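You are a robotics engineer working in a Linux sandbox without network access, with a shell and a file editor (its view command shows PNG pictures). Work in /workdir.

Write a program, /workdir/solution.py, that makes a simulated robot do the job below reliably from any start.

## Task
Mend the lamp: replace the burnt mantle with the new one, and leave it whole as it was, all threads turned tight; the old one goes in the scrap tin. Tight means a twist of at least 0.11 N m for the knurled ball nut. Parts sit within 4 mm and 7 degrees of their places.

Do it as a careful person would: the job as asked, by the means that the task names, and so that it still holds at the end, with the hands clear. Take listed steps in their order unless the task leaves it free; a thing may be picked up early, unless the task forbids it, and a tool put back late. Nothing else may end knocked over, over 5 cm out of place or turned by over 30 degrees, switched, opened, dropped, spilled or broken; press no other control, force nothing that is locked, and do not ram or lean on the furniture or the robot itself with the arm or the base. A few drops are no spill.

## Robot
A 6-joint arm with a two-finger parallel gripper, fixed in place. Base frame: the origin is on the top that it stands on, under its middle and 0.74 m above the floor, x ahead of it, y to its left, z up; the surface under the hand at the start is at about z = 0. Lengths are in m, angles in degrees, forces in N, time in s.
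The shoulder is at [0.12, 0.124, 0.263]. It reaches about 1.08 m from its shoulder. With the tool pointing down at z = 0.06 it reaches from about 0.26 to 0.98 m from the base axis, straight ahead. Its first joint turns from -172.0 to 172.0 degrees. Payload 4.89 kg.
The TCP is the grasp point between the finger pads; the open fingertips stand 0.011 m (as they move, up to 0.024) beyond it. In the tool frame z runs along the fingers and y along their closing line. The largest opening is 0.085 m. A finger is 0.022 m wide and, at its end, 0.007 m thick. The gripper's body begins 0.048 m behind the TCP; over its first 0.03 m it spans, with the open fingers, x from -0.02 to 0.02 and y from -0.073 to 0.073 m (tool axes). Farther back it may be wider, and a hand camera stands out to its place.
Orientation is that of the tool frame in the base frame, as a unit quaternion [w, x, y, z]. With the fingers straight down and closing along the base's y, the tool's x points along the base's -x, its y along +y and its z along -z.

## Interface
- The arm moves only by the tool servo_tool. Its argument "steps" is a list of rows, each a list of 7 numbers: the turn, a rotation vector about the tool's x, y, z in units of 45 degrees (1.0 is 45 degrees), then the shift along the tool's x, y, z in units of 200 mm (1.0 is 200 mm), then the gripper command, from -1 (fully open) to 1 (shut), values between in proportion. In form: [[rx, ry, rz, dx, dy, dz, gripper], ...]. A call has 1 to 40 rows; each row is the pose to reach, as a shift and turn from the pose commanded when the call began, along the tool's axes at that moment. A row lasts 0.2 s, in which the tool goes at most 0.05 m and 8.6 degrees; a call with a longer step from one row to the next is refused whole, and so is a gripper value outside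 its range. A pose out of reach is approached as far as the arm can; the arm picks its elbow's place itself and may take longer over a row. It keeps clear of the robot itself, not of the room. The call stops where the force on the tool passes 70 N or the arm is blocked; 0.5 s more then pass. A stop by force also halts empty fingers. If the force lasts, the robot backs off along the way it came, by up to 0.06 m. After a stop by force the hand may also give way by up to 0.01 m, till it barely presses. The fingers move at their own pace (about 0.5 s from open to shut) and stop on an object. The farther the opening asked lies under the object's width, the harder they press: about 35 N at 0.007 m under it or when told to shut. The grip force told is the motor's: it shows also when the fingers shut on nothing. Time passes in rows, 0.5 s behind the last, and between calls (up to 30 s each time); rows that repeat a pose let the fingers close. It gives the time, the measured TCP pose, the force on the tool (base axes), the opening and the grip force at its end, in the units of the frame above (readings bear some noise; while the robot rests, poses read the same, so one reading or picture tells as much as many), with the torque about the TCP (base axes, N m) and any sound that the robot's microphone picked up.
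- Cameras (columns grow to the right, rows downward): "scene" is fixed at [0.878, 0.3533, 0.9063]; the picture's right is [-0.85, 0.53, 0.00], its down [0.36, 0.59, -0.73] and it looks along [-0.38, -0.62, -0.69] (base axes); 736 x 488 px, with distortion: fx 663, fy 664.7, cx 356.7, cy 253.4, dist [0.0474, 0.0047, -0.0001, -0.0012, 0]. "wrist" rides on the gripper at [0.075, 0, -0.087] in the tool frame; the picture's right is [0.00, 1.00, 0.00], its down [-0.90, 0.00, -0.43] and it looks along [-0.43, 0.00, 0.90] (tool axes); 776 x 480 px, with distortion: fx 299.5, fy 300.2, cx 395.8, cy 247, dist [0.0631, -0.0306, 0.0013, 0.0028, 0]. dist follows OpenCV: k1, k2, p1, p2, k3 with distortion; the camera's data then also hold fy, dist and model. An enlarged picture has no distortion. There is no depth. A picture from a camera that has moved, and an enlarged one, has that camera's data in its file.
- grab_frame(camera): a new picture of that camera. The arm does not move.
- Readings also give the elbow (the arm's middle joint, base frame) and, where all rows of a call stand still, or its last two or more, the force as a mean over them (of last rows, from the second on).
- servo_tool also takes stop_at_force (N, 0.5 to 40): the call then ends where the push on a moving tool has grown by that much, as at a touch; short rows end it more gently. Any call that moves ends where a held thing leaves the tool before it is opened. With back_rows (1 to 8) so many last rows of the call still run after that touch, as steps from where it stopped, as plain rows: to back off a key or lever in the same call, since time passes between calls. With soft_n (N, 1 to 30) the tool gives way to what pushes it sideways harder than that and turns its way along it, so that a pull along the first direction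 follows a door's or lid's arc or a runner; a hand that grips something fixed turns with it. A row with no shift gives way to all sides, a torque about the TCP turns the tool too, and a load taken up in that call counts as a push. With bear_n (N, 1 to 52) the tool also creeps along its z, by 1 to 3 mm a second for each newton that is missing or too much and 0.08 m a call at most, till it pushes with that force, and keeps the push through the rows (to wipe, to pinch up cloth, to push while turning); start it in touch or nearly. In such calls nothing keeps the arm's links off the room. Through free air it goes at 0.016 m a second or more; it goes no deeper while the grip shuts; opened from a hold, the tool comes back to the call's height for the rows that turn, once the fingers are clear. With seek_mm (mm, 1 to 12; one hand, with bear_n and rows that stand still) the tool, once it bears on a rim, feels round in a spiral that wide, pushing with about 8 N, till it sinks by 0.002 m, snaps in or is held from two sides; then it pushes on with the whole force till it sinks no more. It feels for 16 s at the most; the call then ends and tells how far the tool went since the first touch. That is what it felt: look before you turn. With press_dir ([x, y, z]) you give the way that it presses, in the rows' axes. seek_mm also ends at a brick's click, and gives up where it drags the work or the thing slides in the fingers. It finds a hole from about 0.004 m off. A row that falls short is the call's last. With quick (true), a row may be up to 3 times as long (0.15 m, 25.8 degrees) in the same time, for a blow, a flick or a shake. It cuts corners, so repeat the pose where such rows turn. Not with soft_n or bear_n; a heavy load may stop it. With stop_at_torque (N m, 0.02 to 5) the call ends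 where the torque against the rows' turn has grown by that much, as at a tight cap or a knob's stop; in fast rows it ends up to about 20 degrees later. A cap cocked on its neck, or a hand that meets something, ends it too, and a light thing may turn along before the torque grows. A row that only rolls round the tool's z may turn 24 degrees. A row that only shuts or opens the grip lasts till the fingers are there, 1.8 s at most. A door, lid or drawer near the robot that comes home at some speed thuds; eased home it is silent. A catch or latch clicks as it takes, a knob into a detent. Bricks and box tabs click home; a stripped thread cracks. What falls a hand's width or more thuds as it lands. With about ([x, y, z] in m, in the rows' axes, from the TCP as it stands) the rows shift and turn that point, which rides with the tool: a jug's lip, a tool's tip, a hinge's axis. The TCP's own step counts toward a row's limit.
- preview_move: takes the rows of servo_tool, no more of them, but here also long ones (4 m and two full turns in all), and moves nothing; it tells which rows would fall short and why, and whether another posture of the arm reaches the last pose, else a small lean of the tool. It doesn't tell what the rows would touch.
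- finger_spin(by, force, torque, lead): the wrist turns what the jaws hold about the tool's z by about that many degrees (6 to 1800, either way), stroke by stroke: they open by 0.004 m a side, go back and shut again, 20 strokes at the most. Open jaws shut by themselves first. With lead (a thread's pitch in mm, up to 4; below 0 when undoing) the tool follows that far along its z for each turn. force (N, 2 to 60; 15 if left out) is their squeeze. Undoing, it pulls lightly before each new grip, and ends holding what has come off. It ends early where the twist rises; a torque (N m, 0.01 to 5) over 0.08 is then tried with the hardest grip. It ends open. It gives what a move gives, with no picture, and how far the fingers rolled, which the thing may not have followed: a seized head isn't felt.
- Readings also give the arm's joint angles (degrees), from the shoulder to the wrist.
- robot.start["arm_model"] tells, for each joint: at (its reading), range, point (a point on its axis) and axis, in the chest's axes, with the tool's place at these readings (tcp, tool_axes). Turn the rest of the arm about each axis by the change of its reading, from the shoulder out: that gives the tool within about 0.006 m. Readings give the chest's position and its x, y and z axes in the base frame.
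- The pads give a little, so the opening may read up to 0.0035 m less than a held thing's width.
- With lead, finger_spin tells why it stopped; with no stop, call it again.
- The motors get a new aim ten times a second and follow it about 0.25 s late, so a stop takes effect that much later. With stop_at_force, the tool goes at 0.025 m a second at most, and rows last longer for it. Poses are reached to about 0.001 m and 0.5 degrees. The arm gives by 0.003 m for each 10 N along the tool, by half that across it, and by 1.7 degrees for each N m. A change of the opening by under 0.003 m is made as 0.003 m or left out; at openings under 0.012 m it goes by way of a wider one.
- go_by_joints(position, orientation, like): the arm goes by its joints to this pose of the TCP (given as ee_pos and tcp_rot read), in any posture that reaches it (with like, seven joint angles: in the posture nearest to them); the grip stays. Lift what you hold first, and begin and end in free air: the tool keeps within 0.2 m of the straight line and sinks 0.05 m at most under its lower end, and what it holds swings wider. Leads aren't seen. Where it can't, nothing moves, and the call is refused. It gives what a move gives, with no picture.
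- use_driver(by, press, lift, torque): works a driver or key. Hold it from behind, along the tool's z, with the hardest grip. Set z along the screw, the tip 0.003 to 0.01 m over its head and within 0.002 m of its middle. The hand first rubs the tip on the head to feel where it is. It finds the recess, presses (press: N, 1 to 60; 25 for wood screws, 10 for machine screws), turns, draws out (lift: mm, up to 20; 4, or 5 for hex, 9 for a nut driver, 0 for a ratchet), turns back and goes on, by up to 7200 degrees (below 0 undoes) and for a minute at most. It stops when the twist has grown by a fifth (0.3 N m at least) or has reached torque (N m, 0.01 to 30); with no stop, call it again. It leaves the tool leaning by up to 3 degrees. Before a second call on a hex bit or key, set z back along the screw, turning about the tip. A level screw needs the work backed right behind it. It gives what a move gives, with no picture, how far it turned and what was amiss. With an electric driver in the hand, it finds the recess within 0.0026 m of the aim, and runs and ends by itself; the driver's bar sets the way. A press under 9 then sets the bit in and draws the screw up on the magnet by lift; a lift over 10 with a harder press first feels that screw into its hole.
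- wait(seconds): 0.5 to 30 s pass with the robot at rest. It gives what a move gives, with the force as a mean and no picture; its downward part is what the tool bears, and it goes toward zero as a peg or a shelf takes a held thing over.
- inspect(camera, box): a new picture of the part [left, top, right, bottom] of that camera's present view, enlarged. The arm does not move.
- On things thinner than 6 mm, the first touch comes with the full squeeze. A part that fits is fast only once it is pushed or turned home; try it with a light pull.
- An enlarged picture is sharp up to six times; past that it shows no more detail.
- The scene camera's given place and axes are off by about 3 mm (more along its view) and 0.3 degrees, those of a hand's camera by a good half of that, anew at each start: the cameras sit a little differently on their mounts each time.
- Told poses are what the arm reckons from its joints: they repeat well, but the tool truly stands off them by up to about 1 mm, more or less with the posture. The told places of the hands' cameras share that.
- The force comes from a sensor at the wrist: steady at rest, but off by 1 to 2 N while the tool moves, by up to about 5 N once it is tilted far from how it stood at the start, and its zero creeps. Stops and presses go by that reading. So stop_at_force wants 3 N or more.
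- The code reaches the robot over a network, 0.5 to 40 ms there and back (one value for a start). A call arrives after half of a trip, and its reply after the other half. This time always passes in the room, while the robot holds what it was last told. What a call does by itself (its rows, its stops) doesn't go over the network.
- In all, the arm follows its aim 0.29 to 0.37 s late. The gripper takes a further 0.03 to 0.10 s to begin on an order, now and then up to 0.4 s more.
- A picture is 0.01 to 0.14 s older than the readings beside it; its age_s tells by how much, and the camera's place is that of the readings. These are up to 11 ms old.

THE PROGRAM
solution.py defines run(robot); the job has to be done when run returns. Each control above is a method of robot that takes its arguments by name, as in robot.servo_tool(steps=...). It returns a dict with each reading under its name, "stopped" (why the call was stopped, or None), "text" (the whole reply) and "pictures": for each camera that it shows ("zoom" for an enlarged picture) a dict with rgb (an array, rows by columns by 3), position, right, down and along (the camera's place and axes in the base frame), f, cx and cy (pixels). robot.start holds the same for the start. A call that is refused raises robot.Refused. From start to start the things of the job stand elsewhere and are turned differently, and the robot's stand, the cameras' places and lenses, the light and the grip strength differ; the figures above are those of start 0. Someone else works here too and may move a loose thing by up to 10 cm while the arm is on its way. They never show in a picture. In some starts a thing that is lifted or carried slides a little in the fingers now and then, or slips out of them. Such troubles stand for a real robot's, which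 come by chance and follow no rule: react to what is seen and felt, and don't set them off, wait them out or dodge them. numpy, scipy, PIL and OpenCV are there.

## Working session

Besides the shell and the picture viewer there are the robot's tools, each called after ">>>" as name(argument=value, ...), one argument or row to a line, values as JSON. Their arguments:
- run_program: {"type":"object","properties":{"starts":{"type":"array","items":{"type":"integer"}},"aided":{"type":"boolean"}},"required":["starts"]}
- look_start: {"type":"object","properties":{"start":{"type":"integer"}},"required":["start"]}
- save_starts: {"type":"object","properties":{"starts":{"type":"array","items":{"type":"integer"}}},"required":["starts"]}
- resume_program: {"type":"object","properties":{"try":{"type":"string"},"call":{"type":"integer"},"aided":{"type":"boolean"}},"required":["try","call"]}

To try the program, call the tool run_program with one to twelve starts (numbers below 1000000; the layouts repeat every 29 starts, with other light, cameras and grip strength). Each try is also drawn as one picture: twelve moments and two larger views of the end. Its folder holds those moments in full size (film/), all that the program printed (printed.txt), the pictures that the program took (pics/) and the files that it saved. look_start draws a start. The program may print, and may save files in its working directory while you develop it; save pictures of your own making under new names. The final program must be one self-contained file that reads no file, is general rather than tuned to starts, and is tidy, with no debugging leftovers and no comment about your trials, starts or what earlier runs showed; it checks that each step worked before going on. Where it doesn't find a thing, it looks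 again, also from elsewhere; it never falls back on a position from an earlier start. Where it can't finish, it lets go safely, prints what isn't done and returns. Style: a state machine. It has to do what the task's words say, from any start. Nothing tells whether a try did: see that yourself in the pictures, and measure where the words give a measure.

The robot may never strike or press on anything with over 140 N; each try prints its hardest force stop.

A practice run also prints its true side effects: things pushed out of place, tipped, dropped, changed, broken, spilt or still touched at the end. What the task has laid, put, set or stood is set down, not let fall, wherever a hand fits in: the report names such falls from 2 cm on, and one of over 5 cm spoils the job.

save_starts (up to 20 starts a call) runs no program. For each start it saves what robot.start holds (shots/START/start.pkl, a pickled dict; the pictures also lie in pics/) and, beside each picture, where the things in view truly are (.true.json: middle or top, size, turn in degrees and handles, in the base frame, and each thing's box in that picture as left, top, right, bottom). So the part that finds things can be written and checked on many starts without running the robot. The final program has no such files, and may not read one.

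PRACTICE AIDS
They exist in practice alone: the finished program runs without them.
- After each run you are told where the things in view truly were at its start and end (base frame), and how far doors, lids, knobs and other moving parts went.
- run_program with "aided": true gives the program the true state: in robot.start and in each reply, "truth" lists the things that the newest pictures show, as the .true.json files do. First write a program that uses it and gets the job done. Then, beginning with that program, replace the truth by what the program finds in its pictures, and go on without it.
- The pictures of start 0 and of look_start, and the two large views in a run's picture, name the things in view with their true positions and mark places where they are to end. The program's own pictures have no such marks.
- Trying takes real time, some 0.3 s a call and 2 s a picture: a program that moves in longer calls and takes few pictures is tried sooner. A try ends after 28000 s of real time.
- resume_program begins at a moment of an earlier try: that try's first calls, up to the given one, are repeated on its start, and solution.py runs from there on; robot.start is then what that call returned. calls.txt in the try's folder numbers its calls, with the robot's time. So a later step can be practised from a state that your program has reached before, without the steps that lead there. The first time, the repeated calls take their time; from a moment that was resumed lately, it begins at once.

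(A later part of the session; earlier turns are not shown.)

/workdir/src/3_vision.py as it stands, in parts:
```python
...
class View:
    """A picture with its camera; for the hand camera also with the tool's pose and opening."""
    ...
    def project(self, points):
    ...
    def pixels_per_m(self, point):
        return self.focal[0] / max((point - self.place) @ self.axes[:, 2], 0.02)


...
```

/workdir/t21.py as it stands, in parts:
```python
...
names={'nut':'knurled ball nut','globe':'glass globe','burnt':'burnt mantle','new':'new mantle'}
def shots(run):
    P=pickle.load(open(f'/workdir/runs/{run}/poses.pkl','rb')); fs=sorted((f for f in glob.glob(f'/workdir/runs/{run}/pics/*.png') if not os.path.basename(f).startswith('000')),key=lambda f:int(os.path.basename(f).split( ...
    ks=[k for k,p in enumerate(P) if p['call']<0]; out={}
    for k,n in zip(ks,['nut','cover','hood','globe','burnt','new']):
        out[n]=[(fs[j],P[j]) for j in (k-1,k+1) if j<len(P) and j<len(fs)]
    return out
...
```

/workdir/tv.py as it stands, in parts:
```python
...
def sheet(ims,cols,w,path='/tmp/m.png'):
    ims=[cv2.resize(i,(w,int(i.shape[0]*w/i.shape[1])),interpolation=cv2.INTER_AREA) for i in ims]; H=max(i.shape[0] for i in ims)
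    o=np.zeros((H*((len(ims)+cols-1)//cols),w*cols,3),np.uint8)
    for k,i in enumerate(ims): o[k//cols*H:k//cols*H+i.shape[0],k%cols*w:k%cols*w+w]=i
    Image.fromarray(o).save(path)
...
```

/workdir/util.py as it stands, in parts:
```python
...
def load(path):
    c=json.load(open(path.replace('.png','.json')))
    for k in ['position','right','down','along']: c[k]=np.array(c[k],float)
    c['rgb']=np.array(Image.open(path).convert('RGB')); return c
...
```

```bash
cd /workdir; cat src/6_job.py
```

```text
# ---------------------------------------------------------------- the job

class Site(Enum):
    TABLE = "set aside"
    TIN = "put in the scrap tin"
    LAMP = "fitted to the lamp"


class State(Enum):
    FIND_LAMP = auto()
    SURVEY = auto()
    LOCATE = auto()
    UNSCREW = auto()
    PICK = auto()
    RIGHT = auto()
    PARK = auto()
    DISCARD = auto()
    SEAT = auto()
    SCREW = auto()
    NEXT_ORDER = auto()
    RECOVER = auto()
    GIVE_UP = auto()
    WITHDRAW = auto()
    END = auto()


ORDERS = ((NUT, Site.TABLE), (COVER, Site.TABLE), (HOOD, Site.TABLE), (GLOBE, Site.TABLE),
          (BURNT, Site.TIN), (NEW, Site.LAMP),
          (GLOBE, Site.LAMP), (HOOD, Site.LAMP), (COVER, Site.LAMP), (NUT, Site.LAMP))
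STATES_PER_ORDER = 30
STROKE = 320.0
TIGHT = 0.16    # N m; leaves a margin over the twist asked for
POKES = [np.zeros(3)] + [bearing(a) * r for r in (1.0, 2.0) for a in (0, 180, 60, 240, 120, 300)]


class Job:
    """The state machine: each State is a method of the same name that returns the next State."""

    def __init__(self, robot):
        self.robot, self.arm = robot, Arm(robot)
        self.orders = list(ORDERS)
        self.states_left = STATES_PER_ORDER
        self.views = []
        self.table = None
        self.lamp = None        # foot of the lamp's axis
        self.trust = 0.0        # weight of the sightings that gave it; 0 if it is in doubt
        self.peg = None         # from there to the burnt mantle's peg
        self.places = {}        # feet of the things that are off the lamp
        self.turned = dict.fromkeys((COVER, HOOD, GLOBE), 0.0)
        self.homes = {}         # headings at which parts were taken off the lamp
        self.foot = None        # of the present part, as last seen
        self.lie = None         # its match if it has fallen over
        self.slipped = False    # it has left the fingers, and has not been taken up since
        self.upset = False      # something has fallen, so no part is taken to be upright
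        self.tight = False

    def run(self):
        state = State.FIND_LAMP
        while state is not State.END:
            self.states_left -= 1
            if self.states_left == 0:
                state = State.GIVE_UP
            try:
                state = getattr(self, state.name.lower())()
            except (Setback, self.robot.Refused) as setback:
                print(f"{state.name}, {self.part.name}: {setback}")
                self.note_loss()
                state = {State.GIVE_UP: State.WITHDRAW, State.WITHDRAW: State.END}.get(state, State.RECOVER)
        for part, site in self.orders:
            print(f"Not done: the {part.name} is not {site.value}.")
        if not self.orders:
            print("The lamp is mended and the burnt mantle is in the scrap tin.")

    @property
    def part(self):
        return (self.orders or ORDERS[-1:])[0][0]

    @property
    def goal(self):
        return self.orders[0][1]

    # -- states

    def find_lamp(self):
        """Find the lamp roughly, in the first pictures or else in a sweep over the arm's reach."""
        if not self.views:
            start = self.robot.start
            self.views = [View(start["pictures"]["scene"]),
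                          View(start["pictures"]["wrist"], start["ee_pos"], start["width"])]
        else:
            azimuth = 45.0 * ((len(self.views) - 1) % 3 - 1)
            self.views.append(self.overview(bearing(azimuth) * 0.65, azimuth))
        places = grid_round(np.zeros(3), 1.0, 0.01)
        scores = sum(lamp_likeness(view, places) for view in self.views)
        if scores.max() < 0.6:
            return State.FIND_LAMP
        self.lamp = peaks(places, scores, 1, 0.1)[0]
        self.map_table()
        return State.SURVEY

    def survey(self):
        """View the lamp and the table from opposite sides; that also calibrates the camera."""
        arm = self.arm
        arm.mount, sightings = np.zeros(6), []
        first = angle_of(self.lamp) + np.copysign(90, wrap(arm.heading - angle_of(self.lamp)))
        for heading, close in ((first, False), (first, True), (first + 180, True), (first + 180, False)):
            view = self.lamp_view(heading) if close else self.overview(self.lamp + UP * 0.15, heading)
            place = spot(view, CLOSED_LAMP, self.lamp, 0.13, rough=True)
            if place is None or (sightings and apart(place, self.lamp) > 0.012):
                raise Setback("the lamp is not where it seemed to be")
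            self.lamp = place
            sightings.append((view, place))
        for parts, reach in (((HOOD,), 0.0035), ((HOOD, COVER, NUT), 0.002)):
            arm.mount = calibrate([[(view, fit(view, (part.outlines[0] + [0, part.seat],), place, reach=reach,
                                               shift=(0.01, 0.01, 0.004))) for view, place in sightings]
                                   for part in parts])
            sightings = [(view, spot(view, CLOSED_LAMP, place, 0.01, rough=True)) for view, place in sightings]
            if any(place is None for _, place in sightings):
                raise Setback("the views of the lamp do not agree")
        self.lamp = np.mean([place for _, place in sightings[1:3]], axis=0)
        self.views += [sightings[0][0], sightings[3][0]]
        self.trust = 1.0
        self.map_table()
        for thing in (NEW, TIN):
            self.places[thing] = self.search(thing)
        self.states_left = STATES_PER_ORDER
        return State.LOCATE

    def locate(self):
        """See where the present part is, and choose what it needs."""
        part = self.part
        if not self.trust:
            self.see_lamp()
        looks = [self.see_on_table, self.see_on_lamp]
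        for look in looks if part in self.places else looks[::-1]:
            self.foot = look(part)
            if self.foot is not None:
                break
        else:
            raise Setback("it is nowhere to be seen")
        if look == self.see_on_table:
            self.places[part], self.tight = self.foot, False
            return State.RIGHT if self.lie else State.NEXT_ORDER if self.goal is Site.TABLE else State.PICK
        self.places.pop(part, None)
        seated = self.goal is Site.LAMP and abs(self.foot[2] - part.seat) < 0.0025
        if part is not NUT:
            return State.NEXT_ORDER if seated and not self.slipped else State.PICK
        if self.goal is Site.LAMP and not self.tight:
            return State.SCREW
        return State.NEXT_ORDER if seated else State.UNSCREW

    def unscrew(self):
        """Undo the nut stroke by stroke, till it follows a light pull."""
        arm, foot, lead = self.arm, self.foot, PITCH * STROKE / 360
        self.tight = False
        for _ in range(10):
            self.take_nut(foot, STROKE / 2)
            arm.roll(-STROKE, -lead)
            foot = foot + UP * lead
            hold = Hold(NUT, arm, foot)
            if foot[2] > NUT.entry - 2.5 * PITCH and self.comes_free():
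                arm.hold = hold
                return State.PARK
        raise Setback("it does not come off")

    def pick(self):
        """Grip the part and lift it clear of what guides it."""
        arm, part, foot = self.arm, self.part, self.foot
        heading = self.stance(part, foot)
        if heading is None:
            raise Setback("the arm has no room to get at it")
        arm.set_jaws(part.opening)
        arm.go(part.grip_place(foot, heading), heading, part.tilt)
        arm.grasp(part)
        arm.hold, start, self.slipped = Hold(part, arm, foot), arm.place, False
        self.homes.setdefault(part, heading)
        self.note_turn(part, -heading)
        lift = 0.01 if part in self.places else part.entry - part.seat + 0.01
        if arm.move(start + UP * lift, step=0.003, force=8):
            arm.move(start, step=0.003, force=8)
            self.let_go()
            raise Setback("it sticks")
        arm.rise()
        return {Site.TABLE: State.PARK, Site.TIN: State.DISCARD, Site.LAMP: State.SEAT}[self.goal]

    def right(self):
        """Take up a part that has fallen over, so that parking it turns it upright or towards that."""
        arm, part, obstacles = self.arm, self.part, self.obstacles((self.part,))
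        ways = Righting.ways(part, self.lie)
        way = self.roomiest(ways, [(way.place, way.heading, way.tilt) for way in ways],
                            [0.06 * (way.angle == 0) for way in ways], obstacles)
        if way is None:
            raise Setback("the arm has no room to get at it")
        arm.set_jaws(part.opening)
        arm.go(way.approach, way.heading, way.tilt)
        if arm.move(way.place, step=0.003, force=4) and np.linalg.norm(arm.place - way.place) > 0.005:
            arm.bumps.append((way.place, way.heading))
            arm.move(way.approach, step=0.005)
            raise Setback("something is in the hand's way")
        arm.grasp(part)
        arm.hold = Hold(part, arm, way.foot, way.axes)
        arm.rise()
        return State.PARK

    def park(self):
        """Stand the held part on a free patch of the table."""
        part = self.arm.hold.part
        foot, heading = self.parking_place(part)
        try:
            self.set_down(foot, heading)
        except Setback:
            self.table.forbid(foot)
            raise
        self.places[part] = foot
        view = self.overview(foot, heading)
        self.table.add(view)
        there = spot(view, part, foot, 0.01, rough=True) is not None
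        return State.NEXT_ORDER if there and self.goal is Site.TABLE and not self.slipped else State.LOCATE

    def discard(self):
        """Stand the burnt mantle in the tin."""
        tin = self.see_on_table(TIN)
        if tin is None:
            raise Setback("the scrap tin is nowhere to be seen")
        self.places[TIN] = tin
        self.set_down(tin + UP * TIN_FLOOR, self.arm.heading)
        self.places[BURNT] = tin
        view = self.table_view(TIN, tin)
        tin = spot(view, TIN, tin, 0.03)
        if tin is not None:
            patches = grid_round(tin + UP * 0.025, 0.021, 0.003)[..., None, :] + RING[::9] * 0.007
            if view.share("black", patches).max() > 0.9:
                return State.NEXT_ORDER
        return State.LOCATE

    def seat(self):
        """Look at the lamp and the hold, and lower the part to its seat."""
        arm, part = self.arm, self.part
        self.places.pop(part, None)
        view = self.see_lamp()
        if part is NEW and not self.note_peg(view, PEG):
            raise Setback("the bare peg is not to be seen")
        heading, hold = self.lamp_heading(), arm.hold
        lean, aside = abs(hold.upright_tilt - part.tilt), np.linalg.norm(hold.offset[:2])
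        if not hold.seen or lean > 6 or (part is NUT and (lean > 4 or aside > 0.0015)):
            raise Setback("it has slid too far in the fingers")
        tilt = 0.0 if part is NUT else hold.upright_tilt
        self.lower_in(self.lamp + (self.peg if part is NEW else 0), heading, tilt)
        if part is NUT:
            return State.SCREW
        self.let_go()
        return State.LOCATE

    def screw(self):
        """Run the nut down stroke by stroke and turn it tight."""
        arm, lead = self.arm, PITCH * STROKE / 360
        foot = at_height(self.lamp, (arm.place + arm.axes @ arm.hold.offset if arm.hold else self.foot)[2])
        for _ in range(9):
            hold = arm.hold
            if not hold:
                self.take_nut(foot, -STROKE / 2)
            pace = 9.0 if hold or foot[2] < NUT.seat + 2 * PITCH else 18.0
            before = arm.roll_joint
            stopped = arm.roll(STROKE, lead + (0.0005 if hold else 0.0), pace, stop_at_torque=0.07)
            foot[2] = max(foot[2] - PITCH * (arm.roll_joint - before) / 360, NUT.seat)
            if hold and self.comes_free():
                raise Setback("the thread did not take")
            arm.hold = None
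            if stopped and foot[2] < NUT.seat + 2.5 * PITCH and self.tighten(foot):
                self.tight = True
                arm.release(NUT)
                arm.rise()
                return State.LOCATE
        raise Setback("it does not come tight")

    def next_order(self):
        part, site = self.orders.pop(0)
        print(f"The {part.name} is {site.value}.")
        self.states_left, self.slipped = STATES_PER_ORDER, False
        return State.LOCATE if self.orders else State.WITHDRAW

    def recover(self):
        """Get the hand clear; a part that it still holds is stood on the table to be taken anew."""
        arm, self.trust = self.arm, 0.0
        if not arm.hold:
            arm.set_jaws(max(arm.opening, self.part.opening))
        arm.rise()
        if TIN not in self.places:
            return State.FIND_LAMP
        return State.PARK if arm.hold else State.LOCATE

    def give_up(self):
        if self.arm.hold:
            self.set_down(*self.parking_place(self.arm.hold.part))
        return State.WITHDRAW

    def withdraw(self):
        arm = self.arm
        if arm.hold:
            arm.move(at_height(arm.place, 0.02), step=0.003, force=4)
            self.let_go()
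        arm.set_jaws(max(arm.opening, self.part.opening))
        arm.rise(0.38)
        return State.END

    # -- looking

    def map_table(self):
        self.table = Table(self.lamp)
        for view in self.views:
            self.table.add(view)
        self.arm.wall = self.table.wall()

    def overview(self, point, heading):
        self.arm.go(*self.arm.viewpoint(point, SURVEY_HEIGHT, heading))
        return self.arm.look()

    def lamp_view(self, heading):
        arm = self.arm
        tilt = arm.hold.part.tilt if arm.hold else 0.0
        level = 0.19 if HOOD not in self.places and not (arm.hold and self.part is HOOD) else 0.14
        arm.go(*arm.viewpoint(self.lamp + UP * level, arm.travel_height, heading, tilt))
        return arm.look(np.concatenate([self.lamp + RING * 0.078 + UP * z for z in (0.1, level)]
                                       + [self.lamp + RING * 0.015 + UP * 0.25]))

    def table_view(self, thing, foot):
        """An enlarged view of a thing on the table, from low down where the arm has room."""
        arm, part = self.arm, self.part
        heading = self.stance(part, foot, thing)
        heading, middle = arm.heading if heading is None else heading, foot + UP * thing.height * 0.7
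        pose = arm.viewpoint(middle, thing.height + (0.11 if arm.hold else 0.075), heading, part.tilt)
        if thing is GLOBE or self.arm_room(*pose, self.obstacles((part, thing)))[0] < 0.015:
            pose = arm.viewpoint(middle, arm.travel_height, heading)
        arm.go(*pose)
        return arm.look(middle + RING * (thing.radius + 0.035))

    def sides(self, point):
        return [angle_of(point) + side for side in (90, -90, 10, 150)]

    def search(self, thing):
        """The rough place of the new mantle or the tin, with more views if those at hand don't show it."""
        for heading in self.sides(self.lamp):
            guesses = colour_guesses(self.views, thing, self.lamp, 0.55)
            for guess in guesses:
                if apart(guess, self.lamp) > 0.07 and self.table.is_amid(guess, thing.radius + 0.04):
                    return guess
            self.views.append(self.overview(self.lamp + bearing(heading) * 0.22, heading + 180))
            self.table.add(self.views[-1])
        raise Setback(f"the {thing.name} is nowhere to be seen")

    def see_on_table(self, thing):
        """The foot of a thing that stands on the table, from close by; None if it is not found."""
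        for guess in self.leads(thing):
            for _ in range(3):
                foot = self.recognise(self.table_view(thing, guess), thing, guess)
                if foot is None:
                    break
                if apart(foot, guess) < 0.018:
                    return foot
                guess = foot
        return None

    def leads(self, thing):
        """Places worth a close look: where the thing was left, then where it shows from all round."""
        arm = self.arm
        last = at_height(self.places.get(thing, arm.place), 0.0)
        if thing in self.places and not (self.slipped and thing is self.part and not arm.hold):
            yield last
        span = 0.4 if self.upset and thing is not TIN else 0.2
        aims = [(last + bearing(heading) * span / 2, heading + 180) for heading in self.sides(last)]
        for point, heading in [(last, arm.heading)] + aims:
            view = self.overview(point, heading)
            self.table.add(view)
            guesses = guesses_for(view, thing, last, span)
            if thing in FALLEN:
                guesses = colour_guesses([view], FALLEN[thing].patch, last, span) + guesses
            others = [self.lamp] + [foot for other, foot in self.places.items()
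                                    if other is not thing and {thing, other} != {BURNT, TIN}]
            for guess in guesses:
                if apart(others, guess).min() > 0.02 and apart(guess, self.lamp) > 0.06:
                    others.append(guess)
                    view = arm.look(guess + UP * thing.height * 0.7 + RING * (thing.radius + 0.035))
                    foot = self.recognise(view, thing, guess)
                    if foot is not None:
                        yield foot
                        break

    def recognise(self, view, thing, guess):
        """The place of the thing near guess, or None; notes how it lies if it has fallen over."""
        foot, self.lie = spot(view, thing, guess, 0.03), None
        if thing in FALLEN and (foot is None or self.upset):
            match = best_match(view, thing, standing(view, thing, guess, 0.03) + lying(view, thing, guess, 0.03))
            if match and match.lean > 20:
                foot, self.lie = at_height(match.place + match.axes[:, 2] * thing.height / 2, 0.0), match
        return foot

    def see_lamp(self):
        """A close view of the lamp, which is looked for if it has been moved."""
        arm = self.arm
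        for heading in [None] + ([arm.heading] if arm.hold else self.sides(self.lamp)):
            if heading is None or self.note_lamp(self.overview(self.lamp + UP * 0.15, heading), 0.15, 0.01):
                view = self.lamp_view(self.lamp_heading())
                if self.note_lamp(view, 0.025, 0.1 if arm.hold else 1.0) or (arm.hold and heading is not None):
                    return view
        raise Setback("the lamp is nowhere to be seen")

    def note_lamp(self, view, span, weight):
        """Find the lamp within span, and weigh that against earlier sightings unless it has moved."""
        matches = []
        for form in (CLOSED_LAMP, OPEN_LAMP):
            guesses = ring_guesses(view, form, self.lamp, span, 8)
            fits = [fit(view, form.outlines, guess, reach=0.0012) for guess in [self.lamp] + guesses]
            matches += [best_match(view, form, fits[:1], 0.55), best_match(view, form, fits[1:], 0.7)]
        match = max(filter(None, matches), key=lambda match: match.support, default=None)
        if match:
            self.trust = weight + (self.trust / 2 if apart(match.place, self.lamp) < 0.003 else 0.0)
            self.lamp = self.lamp + (at_height(match.place, 0.0) - self.lamp) * weight / self.trust
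        return match is not None

    def note_peg(self, view, thing, z=0.0):
        """Find the peg that is bare or bears this thing; tells whether there is one."""
        feet = self.lamp + RING * PEG_OUT + UP * z
        shares = ndimage.uniform_filter1d(view.share(thing.colour, feet[:, None] + thing.core), 7, mode="wrap")
        guesses = feet.take(np.argmax(shares) + np.arange(-3, 4), axis=0, mode="wrap")
        match = best_match(view, thing, [fit(view, thing.outlines, guess, reach=0.0015) for guess in guesses])
        if match:
            self.peg = at_height(match.place - self.lamp, 0.0)
        return match is not None

    def see_on_lamp(self, part):
        """The foot of a part that is on the lamp, seated or not; None if it is not there."""
        view = self.see_lamp()
        if part is BURNT:
            return self.lamp + self.peg + UP * part.seat if self.note_peg(view, part, part.seat) else None
        if part is NEW:
            matches = [fit(view, part.outlines, self.lamp + self.peg + UP * part.seat, reach=0.002)]
        else:
            across = 0.0004 if part is NUT else 0.003
            matches = [fit(view, part.outlines, self.lamp + UP * z, reach=0.002, shift=(across, across, 0.003))
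                       for z in np.arange(part.seat, part.entry + 0.004, 0.004)]
        match = best_match(view, part, matches)
        return match and match.place

    # -- planning

    def obstacles(self, without):
        """Points on all that stands about, but for these things."""
        things = dict(self.places)
        known = [OWN_STAND, (self.lamp, HOOD.radius), *((foot, thing.radius) for thing, foot in things.items())]
        points = [self.table.clutter(known, self.arm.wall)]
        if OPEN_LAMP not in without:
            points += [self.lamp + RING[::3] * radius + UP * z for radius, z in LAMP_BULK]
            things = {part: self.lamp + UP * part.seat for part in (GLOBE, HOOD, COVER, NUT)} | things
        for thing, foot in things.items():
            if thing not in without:
                points += [foot + RING[::3] * thing.radius + UP * z for z in np.arange(thing.height, 0, -0.03)]
        return cKDTree(np.concatenate(points))

    def arm_room(self, places, heading, tilt, obstacles):
        """The room left round the arm when it has come down on these places; -1 if it can't."""
        low, high = (Posture(poses, heading, tilt, self.arm.wall)
                     for poses in (places, places * [1, 1, 0] + UP * (OVER_ALL + self.part.grip[2])))
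        gaps = (obstacles.query(low.centres, distance_upper_bound=0.14)[0] - low.radii).min(axis=1)
        room = np.minimum(np.minimum(gaps, low.wall_gap), 0.07 - low.cramp / 2)
        return np.where(low.sound & high.sound, room, -1.0)

    def roomiest(self, choices, poses, costs, obstacles):
        """The choice whose pose has the most room for its cost, or None if none has enough."""
        arm = self.arm
        room = np.array([self.arm_room(*pose, obstacles)[0] for pose in poses])
        bumps = np.array([sum(apart(place, pose[0]) < 0.06 and abs(wrap(heading - pose[1])) < 25
                              for place, heading in arm.bumps) for pose in poses])
        best = [k for k in np.argsort(costs + 0.03 * bumps - room) if room[k] > -0.04]
        clear = (k for k in best if not arm.meets_itself(*poses[k]))
        return choices[next(clear, best[0])] if best else None

    def stance(self, part, foot, site=None):
        """The heading at which the arm has room to hold the part at this foot; None if there is none.

        Mantles on the lamp are held from outside; other parts go back the way round that they were.
        """
        arm, on_lamp = self.arm, apart(foot, self.lamp) < 0.04
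        wanted, turns = arm.heading, np.arange(-180, 180, 15)
        costs = 0.00005 * np.abs(turns)
        if on_lamp and part in (BURNT, NEW):
            wanted, turns = angle_of(self.lamp - foot), np.arange(-16, 17, 4)
            costs = 0.0005 * np.abs(turns)
        elif part in self.turned and part in self.homes:
            wanted = -self.turned[part] if arm.hold else self.homes[part] + self.turned[part]
            costs = costs + 0.04 * (turns != 0)
        poses = [(part.grip_place(foot, heading), heading, part.tilt) for heading in wanted + turns]
        return self.roomiest(wanted + turns, poses, costs,
                             self.obstacles((part, site, OPEN_LAMP if on_lamp else None)))

    def lamp_heading(self):
        arm, part = self.arm, self.part
        if not arm.hold:
            return arm.heading
        if part is NUT:
            return self.wound_heading(-STROKE / 2)
        heading = self.stance(part, self.lamp + (self.peg if part is NEW else 0) + UP * part.seat)
        if heading is None:
            raise Setback("the arm has no room at the lamp")
        return heading

    def wound_heading(self, roll):
        return Posture(self.lamp + UP * 0.26, 0.0, 0.0).roll[0] - roll

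    def parking_place(self, part):
        """A foot and heading near the lamp with free table round the part and room for the arm."""
        feet = self.table.cells[::2, ::2].reshape(-1, 3)
        ever, of_late = (room[::2, ::2].ravel() - part.radius for room in self.table.room())
        others = {**self.places, CLOSED_LAMP: self.lamp}
        gap = np.min([apart(feet, foot) - thing.radius - part.radius
                      for thing, foot in others.items() if thing is not part], axis=0)
        awkward = (np.maximum(np.abs(apart(feet, [0, 0]) - 0.61) - 0.13, 0)
                   + np.maximum(0.25 - self.arm.wall.gap(feet), 0) / 2)
        merit = (np.minimum(gap, 0.1) + np.minimum(ever, 0.08) + np.minimum(of_late, 0.03)
                 - 0.25 * apart(feet, self.lamp) - awkward)
        merit[(ever < 0.025) | (gap < 0.035)] = -np.inf
        chosen = np.argsort(-merit)[:300]
        obstacles, turns, hold = self.obstacles((part,)), np.arange(-180, 180, 30), self.arm.hold
        scores = np.array([merit[chosen] - 0.0001 * abs(by)
                           + 2 * self.arm_room(*hold.pose_for(feet[chosen], self.arm.heading + by), obstacles)
                           for by in turns])
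        k, n = np.unravel_index(np.argmax(scores), scores.shape)
        if scores[k, n] < -1:
            raise Setback("there is no free place on the table")
        return feet[chosen[n]], self.arm.heading + turns[k]

    # -- handling

    def note_loss(self):
        """A part that has left the fingers is to be looked for beneath them."""
        arm = self.arm
        if arm.hold and not arm.grips(arm.hold.part):
            part, foot = arm.hold.part, at_height(arm.place + arm.axes @ arm.hold.offset, 0.0)
            self.note_turn(part, arm.heading)
            self.places[part], arm.hold = foot, None
            self.slipped = self.upset = True
            if apart(foot, self.lamp) < 0.04:
                del self.places[part]

    def note_turn(self, part, degrees):
        if part in self.turned:
            self.turned[part] += degrees

    def let_go(self):
        arm, part = self.arm, self.arm.hold.part
        self.note_turn(part, arm.heading)
        arm.release(part)
        arm.rise(arm.place[2] + 0.07 if arm.place[2] < 0.12 else None)

    def set_down(self, foot, heading):
        """Lower the held part till it stands, and let go of it."""
        arm = self.arm
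        place, heading, tilt = arm.hold.pose_for(foot, heading)
        arm.go(place + UP * 0.025, heading, tilt)
        if not arm.move(place - UP * 0.007, step=0.002, force=3):
            raise Setback("nothing bears it there")
        if arm.place[2] > place[2] + 0.013:
            raise Setback("something is in its way there")
        self.let_go()

    def lower_in(self, centre, heading, tilt):
        """Lower the held part over its rod or peg or into its tray, feeling round for the way."""
        arm, part = self.arm, self.arm.hold.part
        seated = at_height(centre, part.seat) - tool_axes(heading, tilt) @ arm.hold.offset
        depth = part.entry - part.seat
        arm.go(seated + UP * (depth + 0.014), heading, tilt)
        for poke in POKES:
            place = seated + facing(heading) @ poke * (0.003 if part is GLOBE else 0.0015)
            arm.move(place + UP * (depth + 0.008), heading, tilt)
            free = arm.feel("contact_force", 2)
            for _ in range(4):
                touched = arm.move(place - UP * 0.004, step=0.001 if part is NUT else 0.0015, force=4)
                gap = arm.place[2] - seated[2]
                if not touched:
                    raise Setback("nothing bears it on the lamp")
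                if gap < 0.002 or (part is NUT and gap < depth + 0.002):
                    return
                if gap > depth - 0.0005:
                    break
                push = (arm.feel("contact_force", 2) - free) * [1, 1, 0]
                place = place + push / max(np.linalg.norm(push), 1.0) * 0.0005
                arm.move(at_height(place, arm.place[2] + 0.0005))
            if gap < 0.4 * depth:
                return
            arm.move(at_height(place, seated[2] + depth + 0.008), step=0.005)
        raise Setback("it does not go down to its seat")

    def take_nut(self, foot, roll):
        """Grip the nut on the lamp anew, with the roll joint wound to this angle."""
        arm, heading = self.arm, self.wound_heading(roll)
        arm.set_jaws(NUT.opening)
        place = NUT.grip_place(foot, heading)
        if apart(arm.place, place) < 0.005:
            arm.roll(roll - arm.roll_joint)
            arm.move(place, heading, 0.0)
        else:
            arm.go(place, heading)
        arm.grasp(NUT)

    def comes_free(self):
        return not self.arm.move(self.arm.place + UP * 0.005, step=0.0006, force=3)

    def tighten(self, foot):
        """Turn the nut on by small steps while bearing down on it; tells whether it came tight."""
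        arm = self.arm
        arm.set_jaws(NUT.opening)
        zero, twists = arm.feel("torque", 4)[2], []
        self.take_nut(foot, 0.0)
        arm.roll(0.0, 0.0015)
        for _ in range(20):
            arm.roll(2.5)
            twists.append(arm.reading["torque"][2] - zero)
            if np.sum(np.array(twists) > TIGHT) == 3 or twists[-1] > 1.6 * TIGHT:
                return True
        return False


def run(robot):
    Job(robot).run()
```

```bash
cd /workdir; cat t24.py; echo ------; cat t21.py; echo -----; cat t10.py; echo ----; cat dbg.py; echo ----; cat exp_drop.py; echo; cat mk.sh sh.sh ed.py tv.py pic.py; ls runs
```

```text
from t10 import *
from t21 import shots,names
P={'nut':NUT,'globe':GLOBE,'burnt':BURNT,'new':NEW}
ims=[]
merit=lambda m:len(m.points)*(2-1/max(m.support,.01))
for s in (11,13,16,17,18,19,20):
    S=shots(f'014_start{s}')
    for n,part in P.items():
        if n not in S or len(S[n])<2 or n in('burnt','new'): continue
        f,p=S[n][1]; t=p['truth'][names[n]]; c=np.array(t['centre'])*[1,1,0]
        if 'zoom' not in f or t['centre'][2]>0.06: continue
        v=View(load(f),p['tcp'],p['width'],p['mount']); t0=time.time()
        ms=standing(v,part,c,.03)+lying(v,part,c+[.01,-.01,0],0.03); dt=time.time()-t0; m=best_match(v,part,ms)
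        rank=sorted([(int(merit(x)),round(float(x.support),2),int(x.lean),int(angle_of(x.axes[:,2]))) for x in ms],reverse=True)
        alt=[r for r in rank if abs(r[2]-rank[0][2])>15 or abs(wrap(r[3]-rank[0][3]))>25][:2]
        print(s,n,'tilt',t['tilt'],rank[:1],alt,'up',[r for r in rank if r[2]==0][:1],m and np.round((m.place+m.axes[:,2]*part.height/2-t['centre'])*1e3,1),'%.1fs'%dt)
------
import pickle,glob,os,sys
from PIL import Image
names={'nut':'knurled ball nut','globe':'glass globe','burnt':'burnt mantle','new':'new mantle'}
def shots(run):
    P=pickle.load(open(f'/workdir/runs/{run}/poses.pkl','rb')); fs=sorted((f for f in glob.glob(f'/workdir/runs/{run}/pics/*.png') if not os.path.basename(f).startswith('000')),key=lambda f:int(os.path.basename(f).split('_')[0]))
    ks=[k for k,p in enumerate(P) if p['call']<0]; out={}
    for k,n in zip(ks,['nut','cover','hood','globe','burnt','new']):
        out[n]=[(fs[j],P[j]) for j in (k-1,k+1) if j<len(P) and j<len(fs)]
    return out
if __name__=='__main__':
    L=[]
    for s,n in ((13,'nut'),(16,'nut'),(17,'nut'),(20,'nut'),(11,'globe'),(13,'globe'),(16,'globe'),(20,'globe'),(11,'burnt'),(16,'burnt'),(13,'new'),(18,'new')):
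        L.append(shots(f'014_start{s}')[n][-1][0].replace('/workdir/',''))
    print(*L)
-----
from t9 import *
exec(''.join(open(f).read() for f in sorted(glob.glob('/workdir/src/[5-9]_*.py'))))
def job_of(run,L,upto=4):
    s=int(run.split('start')[1]); d=pickle.load(open(f'shots/{s%29}/start.pkl','rb'))
    class R: start=d
    j=Job(R); P=pickle.load(open(f'runs/{run}/poses.pkl','rb'))
    j.views=[View(load(f'runs/{run}/pics/000_scene.png')),View(load(f'runs/{run}/pics/000_wrist.png'),d['ee_pos'],d['width'])]
    for k in range(len(P)):
        v,p,f=rview(run,k,P[-1]['mount'])
        if 'wrist' in f and (k<upto): j.views.append(v)
    j.lamp=np.array(L); j.table=Table(j.lamp)
    for v in j.views: j.table.add(v)
    return j
if __name__=='__main__':
  ims=[]
  for run,L,f in (('010_start1',[.504,-.370,0],[.2,-.254,0]),('010_start12',[.606,-.187,0],[.611,-.308,0])):
    j=job_of(run,L,100); f=np.array(f); j.places[NEW]=f; j.places[TIN]=j.search(TIN); ob=j.obstacles((NEW,))
    for h in range(-180,180,30):
        p=Posture(NEW.grip_place(f,h),h,12); dd,ii=ob.query(p.centres[0]); g=dd-p.radii; k=np.argmin(g)
        print(run,h,p.sound,'%.3f'%g[k],'ball',k,p.centres[0,k],'obst',ob.data[ii[k]])
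    tb=j.table; im=np.zeros(tb.top.shape+(3,),np.uint8); im[tb.seen]=60; im[tb.wood]=(120,70,30); im[tb.top]=(220,190,140)
    for q in ob.data[np.argsort(ob.data[:,2])]:
        u=np.rint((q-tb.cells[0,0])/0.01).astype(int)
        if 0<=u[0]<im.shape[0] and 0<=u[1]<im.shape[1]: im[u[0],u[1]]=(int(q[2]*850),0,255-int(q[2]*850))
    u=np.rint((f-tb.cells[0,0])/0.01).astype(int); im[u[0],u[1]]=(0,255,0)
    ims.append(cv2.resize(im,None,fx=5,fy=5,interpolation=cv2.INTER_NEAREST)[::-1,::-1].copy())
  ims+=[cv2.cvtColor(cv2.imread(f'runs/{r}/pics/000_scene.png'),cv2.COLOR_BGR2RGB) for r in ('010_start1','010_start12')]
  sheet(ims,2,600)
----


# ---- development logging
import time as _t, traceback as _tb, pickle as _pk
_T0=_t.time(); _f=open('log.txt','w'); _truth={}; _N=[0]
np.set_printoptions(precision=1,suppress=True,linewidth=200)
def _log(*a): print(*a,file=_f,flush=True)
def _mm(v): return None if v is None else np.round(np.asarray(v,float)*1e3,1).tolist()
_names={'ball nut':'knurled ball nut','rain cover':'rain cover','hood':'lamp hood','globe':'glass globe','burnt mantle':'burnt mantle','new mantle':'new mantle','lamp':'camp lamp base','scrap tin':'scrap tin'}
def _tr(name):
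    t=_truth.get(_names.get(name)); return t and ('T',t.get('centre'),t.get('yaw'),t.get('tilt'),t.get('foot_top_z'))
class _Robot:
    def __init__(s,r): s.r=r; s.start=r.start; s.Refused=r.Refused
    def __getattr__(s,n):
        def call(**kw):
            _N[0]+=1; o=getattr(s.r,n)(**kw); t=o.get('truth')
            if t:
                for x in (t.get('things',t) if isinstance(t,dict) else t): _truth[x['name']]=x
            if n=='servo_tool':
                ex=[l[:150] for l in o['text'].split('\n') if not l.startswith(('chest','elbow','time_s','ee_pos','tcp_rot','contact_force','torque','width','grip_force','joint','mean force','stops so','hardest'))]
                _log('   #%d'%_N[0],'t',o['time_s'],'n',len(kw['steps']),{k:v for k,v in kw.items() if k!='steps'} or '',_mm(o['ee_pos']),'j6',o['joint angles'][6],'F',o['contact_force'],'Tz',o['torque'][2],'w',o['width'],o['grip_force'],*ex)
            elif n=='preview_move':
                if 'body' in o['text']: _log('  #%d'%_N[0],'preview',o['text'][:120])
            else: _log('  #%d'%_N[0],n,kw,'wall %.0f'%(_t.time()-_T0))
            return o
        return call
def _wrap(cls,name,show):
    f=getattr(cls,name)
    def g(s,*a,**k):
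        r=f(s,*a,**k); show(s,r,*a); return r
    setattr(cls,name,g)
def _state(name):
    f=getattr(Job,name)
    def g(s):
        _log('==',name,s.part.name,'call',_N[0],'t',s.arm.reading['time_s'],'wall %.0f'%(_t.time()-_T0))
        try: return f(s)
        except Exception as e: _log('!! ',repr(e)); raise
    setattr(Job,name,g)
for _s in State:
    if _s is not State.END: _state(_s.name.lower())
_wrap(Job,'survey',lambda s,r:_log(' mount',_mm(s.arm.mount[:3]),np.round(np.degrees(s.arm.mount[3:]),2).tolist(),'lamp',_mm(s.lamp),_tr('lamp'),s.arm.wall,{k.name:_mm(v) for k,v in s.places.items()}))
_wrap(Job,'note_lamp',lambda s,r,*a:_log(' lamp',r,_mm(s.lamp),_tr('lamp')))
_wrap(Job,'note_peg',lambda s,r,*a:_log(' peg',r,_mm(s.peg),None if s.peg is None else '%.1f deg'%angle_of(s.peg)))
_wrap(Job,'see_on_lamp',lambda s,r,p:_log(' on lamp',p.name,_mm(r),_tr(p.name)))
_wrap(Job,'see_on_table',lambda s,r,p:_log(' on table',p.name,_mm(r),_tr(p.name)))
_wrap(Job,'parking_place',lambda s,r,p:_log(' parking',p.name,_mm(r[0]),round(r[1]),'room %.3f'%s.arm_room(*s.arm.hold.pose_for(*r),s.obstacles((p,)))[0]))
_wrap(Job,'stance',lambda s,r,p,f,site=None:_log(' stance',p.name,r and round(r),'turned',s.turned.get(p),'room %.3f'%s.arm_room(p.grip_place(f,r or 0),r or 0,p.tilt,s.obstacles((p,site,OPEN_LAMP if apart(f,s.lamp)<0.04 else None)))[0]))
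_wrap(Job,'recognise',lambda s,r,v,t,g:_log(' recognise',t.name,'guess',_mm(g),'->',_mm(r),s.lie and ('lean %.0f az %.0f sup %.2f'%(s.lie.lean,angle_of(s.lie.axes[:,2]),s.lie.support)),_tr(t.name)))
_wrap(Job,'roomiest',lambda s,r,c,poses,costs,ob:isinstance(c[0],Righting) and _log(' ways',[(round(w.angle),round(w.heading),round(w.tilt),'%.3f'%s.arm_room(*p,ob)[0],'*'*(w is r)) for w,p in zip(c,poses)]))
_wrap(Hold,'watch',lambda s,r,v:_log(' hold',s.part.name,s.seen,'off nominal',_mm(facing(angle_of(v.tool[:,1])-90).T@v.tool@s.offset+s.part.grip),'lean',np.round(np.degrees((facing(angle_of(v.tool[:,1])-90).T@v.tool@s.axes)[:2,2]),1).tolist(),'centre',_mm(v.tcp+v.tool@(s.offset+s.axes[:,2]*s.part.height/2)),_tr(s.part.name)))
_bm=best_match
def best_match(view,thing,matches,least=0.6):
    r=_bm(view,thing,matches,least); _log('  match',thing.name,[(round(float(m.support),2),round(float(view.share(thing.colour,m.place+thing.core@m.axes.T)),2)) for m in (matches if len(matches)<12 else sorted(matches,key=lambda m:-m.support)[:6])]); return r
_look=Arm.look; _poses=[]
def _lk(s,points=None):
    h=s.hold and (s.hold.part.name,s.hold.offset.copy(),s.hold.axes.copy())
    v=_look(s,points); _poses.append(dict(call=_N[0],tcp=s.place,width=s.reading['width'],mount=s.mount,hold=h,truth=dict(_truth))); _pk.dump(_poses,open('poses.pkl','wb')); return v
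Arm.look=_lk
def run(robot):
    try: Job(_Robot(robot)).run()
    except Exception: _log(_tb.format_exc()); print(_tb.format_exc()[-700:])
----

# ---- practice only: let each part fall during its carry and photograph where it lies
_rng=np.random.default_rng()
def _drop(s):
    arm=s.arm; part=arm.hold.part
    foot,heading=s.parking_place(part)
    poses=arm.route(at_height(part.grip_place(foot,heading),arm.place[2]),heading,arm.tilt,0.04,True)
    steps=arm.steps([arm.row_to(p[:3],*p[3:]) for p in poses]); steps+=[list(steps[-1]) for _ in range(3)]
    k=int(len(poses)*_rng.uniform(0.75,1.0))+1
    arm.opening=part.width+0.004
    for r in steps[k:]: r[6]=arm.steps([np.zeros(6)])[0][6]
    arm.reading=s.robot.servo_tool(steps=steps); arm.hold=None
    s.overview(foot,heading); s.robot.grab_frame(camera='scene'); _poses.append(dict(call=-_N[0],truth=dict(_truth),tcp=None,width=0,mount=arm.mount,hold=None))
    t=_truth[_names[part.name]]; c=np.array(t['centre'])
    print('DROP',part.name,'over',_mm(foot),'ends',t['centre'],'moved %.3f'%apart(c,foot),'tilt',t['tilt'],'yaw',t['yaw'],t['foot_top_z'],[l for l in arm.reading['text'].split('\n') if 'heard' in l])
    s.places[part]=at_height(c,0)
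    if -0.01<c[2]<0.06:
        try:
            arm.set_jaws(part.opening); s.table_view(part,s.places[part]); arm.rise()
        except Setback as e: print('view',e); arm.rise()
    if part is NEW: s.orders=[s.orders[0]]
    return State.NEXT_ORDER
Job.park=Job.discard=Job.seat=_drop

#!/bin/bash
cd /workdir; cat src/[0-9]_*.py > solution.py; [ "$1" = dbg ] && cat dbg.py >> solution.py; python -c "
import ast;ast.parse(open('/workdir/solution.py').read())" && wc -l solution.py
#!/bin/bash
# sh.sh run 'start regex' nlines [width]
awk -v p="$2" -v n="$3" '$0~p&&!s{s=1} s&&k++<n' runs/$1/log.txt | sed 's/the force on the tool changed by as much as was asked.*/TOUCH/; s/; the commanded pose.*//; s/stop_at_//; s/{.camera.: .wrist.,\?//; s/out of reach, approached as far as the arm can/OOR/' | cut -c1-${4:-200}
def sub(f,pairs):
    f='/workdir/src/'+f; s=open(f).read()
    for a,b in pairs:
        assert s.count(a)==1,(a,s.count(a))
        s=s.replace(a,b)
    open(f,'w').write(s)
import os,glob,re,json,pickle,time
exec(''.join(open(f).read() for f in sorted(glob.glob('/workdir/src/[1-4]_*.py'))))
from util import load
from PIL import Image
np.set_printoptions(precision=2,suppress=True,linewidth=160)
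def view_of(path,opening=0.085,mount=np.zeros(6)):
    c=load(path)
    if 'scene' in path: return View(c)
    A=np.stack([c['right'],c['down'],c['along']],1); R=A@CAMERA_AXES.T
    return View(c,c['position']-R@CAMERA_PLACE,opening,mount)
def truth(s):
    T={}
    for c in ['scene','wrist']:
        for t in json.load(open(f'/workdir/shots/{s%29}/pics/000_{c}.true.json'))['things']: T[t['name']]=np.array(t.get('centre',t.get('top')))*[1,1,0]
    return T
def draw(view,outs,m,im=None):
    im=np.clip(view.rgb,0,255).astype(np.uint8).copy() if im is None else im
    cs,_=cv2.findContours(view.hidden,cv2.RETR_LIST,cv2.CHAIN_APPROX_NONE); cv2.drawContours(im,cs,-1,(0,0,255),1)
    if m is not None:
        p,n=trace_all(view,outs,m.place,m.axes,120)
        for u in view.project(m.place+p@m.axes.T): cv2.circle(im,(int(round(u[0])),int(round(u[1]))),1,(255,0,0),-1)
        for u in m.edges: cv2.circle(im,(int(round(u[0])),int(round(u[1]))),1,(0,255,0),-1)
    return im
def sheet(ims,cols,w,path='/tmp/m.png'):
    ims=[cv2.resize(i,(w,int(i.shape[0]*w/i.shape[1])),interpolation=cv2.INTER_AREA) for i in ims]; H=max(i.shape[0] for i in ims)
    o=np.zeros((H*((len(ims)+cols-1)//cols),w*cols,3),np.uint8)
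    for k,i in enumerate(ims): o[k//cols*H:k//cols*H+i.shape[0],k%cols*w:k%cols*w+w]=i
    Image.fromarray(o).save(path)
def raised(part): return tuple(r+[0,part.seat] for r in part.outlines)
def poses(run,tag):
    return [np.array(eval(re.search(r' p (\[.*?\])',l).group(1))) for l in open(f'runs/{run}/printed.txt') if l.startswith(tag)]
def views9(s):
    run=f'009_start{s}'; z=sorted(glob.glob(f'runs/{run}/pics/*zoom.png'))[:2]; w=sorted(glob.glob(f'runs/{run}/pics/*wrist.png'))[1:3]
    return [View(load(f),p,0.085) for f,p in zip(w,poses(run,'survey'))],[View(load(f),p,0.085) for f,p in zip(z,poses(run,'calib'))]
def offset0():
    d=pickle.load(open('shots/0/start.pkl','rb')); c=d['pictures']['wrist']
    A=np.stack([c['right'],c['down'],c['along']],1); R=A@CAMERA_AXES.T
    return np.array(c['position'])-R@CAMERA_PLACE-d['ee_pos']
def view0(path,opening,mount=np.zeros(6)):
    c=load('runs/'+path+'.png'); A=np.stack([c['right'],c['down'],c['along']],1); R=A@CAMERA_AXES.T
    return View(c,c['position']-R@CAMERA_PLACE-offset0(),opening,mount)
def refine(name,rings,items,sig=0.6,zsig=0.0004,rounds=4,show=None):
    # items: (view, foot guess); returns refined rings (mm)
    r0=np.array(rings,float); rings=r0.copy(); feet=[np.array(f,float) for v,f in items]; z0=[f[2] for f in feet]
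    for it in range(rounds):
        obs=[]
        for k,(v,f) in enumerate(items):
            p,n=trace(v,rings/1e3,feet[k],np.eye(3),160); px=v.project(feet[k]+p)
            off,st=find_edges(v,px,n,max(2.5,v.pixels_per_m(feet[k]+UP*rings[-1,1]/1e3)*0.0012/(1+it)))
            ok=v.sees(px)&(st>1.5); obs.append((px[ok]+n[ok]*off[ok,None],n[ok]))
        th=np.radians(np.arange(0,360,2)); C=np.stack([np.cos(th),np.sin(th),0*th],1)
        def res(x):
            R=r0+x[:r0.size].reshape(-1,2); pts=np.concatenate([C*a+UP*b for a,b in R/1e3]); out=[x[:r0.size]/sig]
            for k,(v,f) in enumerate(items):
                d=x[r0.size+3*k:][:3]; px=v.project(np.array(f)+d/1e3+pts); e,n=obs[k]
                s=np.sign(((e-px.mean(0))*n).sum(1))[:,None]*n
                out+= [((px@s.T).max(0)-(e*s).sum(1))*0.5,d/[2,2,zsig*1e3]]
            return np.concatenate(out)
        r=least_squares(res,np.zeros(r0.size+3*len(items)),loss='soft_l1',f_scale=0.7,diff_step=None,x_scale=1.0)
        rings=r0+r.x[:r0.size].reshape(-1,2); D=r.x[r0.size:].reshape(-1,3); feet=[np.array(f)+d/1e3 for (v,f),d in zip(items,D)]
    print(name,np.round(rings,1).tolist(),'rms %.2f'%(2*np.median(np.abs(r.fun))),np.round(D,1).tolist())
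    if show is not None:
        for (v,f),q in zip(items,feet): show.append(draw(v,(rings/1e3,),fit(v,(rings/1e3,),q,reach=0.0005)))
    return rings
import sys,pickle,glob,os
# pic.py run call... -> file names of the pictures taken at these calls
def pic(run,call):
    P=pickle.load(open(f'/workdir/runs/{run}/poses.pkl','rb')); fs=sorted((f for f in glob.glob(f'/workdir/runs/{run}/pics/*.png') if not os.path.basename(f).startswith('000')),key=lambda f:int(os.path.basename(f).split('_')[0]))
    k=[p['call'] for p in P].index(call); return fs[k],P[k]
if __name__=='__main__':
    for a in sys.argv[1:]:
        r,c=a.split(':'); print(pic(r,int(c))[0].replace('/workdir/',''))
003_start0
004_start0
005_start0
006_start0
007_start0
008_start0
009_start1
009_start12
009_start14
009_start21
009_start25
009_start4
009_start5
009_start6
010_start0
010_start1
010_start12
010_start5
011_start1
012_start0
012_start1
012_start12
012_start14
012_start21
012_start22
012_start4
012_start5
013_start1
013_start10
013_start14
013_start2
013_start22
013_start3
013_start4
013_start5
013_start6
013_start7
013_start8
013_start9
014_start11
014_start13
014_start15
014_start16
014_start17
014_start18
014_start19
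014_start20
```

```bash
cd /workdir; OMP_NUM_THREADS=1 timeout 500 python t24.py; cat t25.py; cat t9.py | head -30
```

```text
11 nut tilt 0 [(136, 0.69, 125, -77)] [(112, 0.66, 174, -6), (102, 0.64, 175, -18)] up [(98, 0.91, 0, 0)] [0.3 0.4 0.7] 2.9s
11 globe tilt 177 [(35, 0.57, 0, 0)] [] up [(35, 0.57, 0, 0)] None 0.1s
13 nut tilt 158 [(298, 0.91, 158, -80)] [(180, 0.75, 170, -115), (172, 0.74, 170, -115)] up [(62, 0.76, 0, 0)] [ 0.5 -0.1  0.8] 2.8s
13 globe tilt 90 [(134, 0.78, 89, 97)] [(132, 0.78, 89, -83), (132, 0.78, 89, -83)] up [(-80, 0.33, 0, 0)] [0.  0.3 0.4] 0.7s
16 nut tilt 180 [] [] up [] None 0.0s
16 globe tilt 90 [(216, 0.95, 90, 98)] [(216, 0.95, 89, -81), (216, 0.95, 89, -81)] up [(-85, 0.32, 0, 0)] [ 1.3 -0.8  0.1] 0.5s
17 nut tilt 125 [(83, 0.75, 179, 88)] [(82, 0.78, 175, -6), (78, 0.76, 174, 9)] up [(61, 1.0, 0, 0)] [-1.7 -0.5 -5.1] 1.7s
17 globe tilt 90 [(206, 0.93, 89, -40)] [(201, 0.92, 90, 139), (201, 0.92, 90, 139)] up [(-102, 0.29, 0, 0)] [-0.4 -0.6  0.7] 0.5s
18 nut tilt 0 [(167, 0.73, 177, -112)] [(150, 0.71, 176, -144), (146, 0.7, 178, -148)] up [(60, 0.75, 0, 0)] [-0.   0.  -4.3] 1.8s
18 globe tilt 113 [] [] up [] None 0.0s
19 nut tilt 0 [(64, 0.77, 40, 59)] [(64, 0.59, 157, 87), (58, 0.74, 41, 0)] up [(50, 0.71, 0, 0)] [-0.3 -0.   1.2] 1.7s
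19 globe tilt 90 [(216, 0.95, 90, -161)] [(216, 0.95, 89, 18), (216, 0.95, 89, 18)] up [(-118, 0.25, 0, 0)] [ 0.2 -0.   1.1] 0.4s
20 nut tilt 90 [(120, 1.0, 90, -19)] [(62, 0.76, 41, 152), (53, 0.72, 42, -59)] up [(53, 0.72, 0, 0)] [-1.4  0.1 -1.4] 1.8s
20 globe tilt 90 [(226, 0.97, 90, -74)] [(223, 0.97, 90, 105), (223, 0.97, 90, 105)] up [(-113, 0.26, 0, 0)] [-1.  -0.5 -0.1] 0.5s
from t10 import *
from t21 import shots,names
def big(v,outs,m,k=6):
    c=v.project(m.place+m.axes[:,2]*.01); x0,y0=(c-60).astype(int)
    im=cv2.resize(np.clip(load_raw[y0:y0+120,x0:x0+120]*1.3,0,255).astype(np.uint8),None,fx=k,fy=k,interpolation=cv2.INTER_CUBIC)
    p,n=trace_all(v,outs,m.place,m.axes,120)
    for u in (v.project(m.place+p@m.axes.T)-[x0,y0]+.5)*k: cv2.circle(im,(int(u[0]),int(u[1])),1,(255,0,0),-1)
    for u in (m.edges-[x0,y0]+.5)*k: cv2.circle(im,(int(u[0]),int(u[1])),1,(0,255,0),-1)
    return im
ims=[]
for s,lean,az in ((20,90,-19),(13,158,None),(18,0,0),(19,0,0)):
    f,p=shots(f'014_start{s}')['nut'][1]; t=p['truth'][names['nut']]; c=np.array(t['centre'])*[1,1,0]
    v=View(load(f),p['tcp'],p['width'],p['mount']); load_raw=load(f)['rgb']
    best=None
    for a in ([az] if az is not None else range(0,360,10)):
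        axes=facing(a)@turn([0,np.radians(lean),0]); foot=at_height(c-axes[:,2]*.0106,np.max(-BALL@axes[2,::2]))
        outs=(BALL,)+((BALL[:1],) if lean>100 else ())
        m=fit(v,outs,foot,axes,0.001,(.003,.003,.003) if lean else (.01,.01,.0003),(5,5) if lean else (0,0))
        if best is None or m.support>best.support: best=m
    print(s,best.support,best.place*1e3,np.degrees(np.arccos(best.axes[2,2])),angle_of(best.axes[:,2])); ims.append(big(v,outs,best))
sheet(ims,2,600)
from tv import *
def rview(run,k,mount=None):
    P=pickle.load(open(f'runs/{run}/poses.pkl','rb')); fs=sorted(f for f in glob.glob(f'runs/{run}/pics/*.png') if not os.path.basename(f).startswith('000'))
    p=P[k]; return View(load(fs[k]),p['tcp'],p['width'],p['mount'] if mount is None else mount),p,fs[k]
if __name__=='__main__':
  for run,L in (('010_start0',[.568,-.301,0]),('010_start5',[.583,-.388,0])):
    v,p,f=rview(run,1)
    for g in ring_guesses(v,CLOSED_LAMP,np.array(L),0.13)[:2]:
        for zs in (0.0003,0.004):
            m=fit(v,CLOSED_LAMP.outlines,g,reach=0.0012,shift=(.01,.01,zs)); print(f,zs,m.support,m.place*1e3)
```

```bash
cd /workdir; cat > t26.py <<'E'
from t10 import *
from t21 import shots,names
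ims=[]
for s in (11,13,17,18,19,20):
    f,p=shots(f'014_start{s}')['nut'][1]; t=p['truth'][names['nut']]; c=np.array(t['centre'])
    v=View(load(f),p['tcp'],p['width'],p['mount']); raw=load(f)['rgb']
    sc=v.pixels_per_m(c); h=int(sc*0.02); x,y=v.project(c).astype(int)
    im=cv2.resize(np.clip(raw[max(y-h,0):y+h,max(x-h,0):x+h]*1.2,0,255).astype(np.uint8),(400,400),interpolation=cv2.INTER_CUBIC)
    d=v.place-c
    cv2.putText(im,f"{s} tilt {t['tilt']} {sc/1e3:.1f}px/mm el {np.degrees(np.arcsin(d[2]/np.linalg.norm(d))):.0f}",(5,20),0,0.6,(255,255,255),2); ims.append(im)
sheet(ims,3,400)
E
OMP_NUM_THREADS=1 timeout 500 python t26.py
```

```text
(no output)
```

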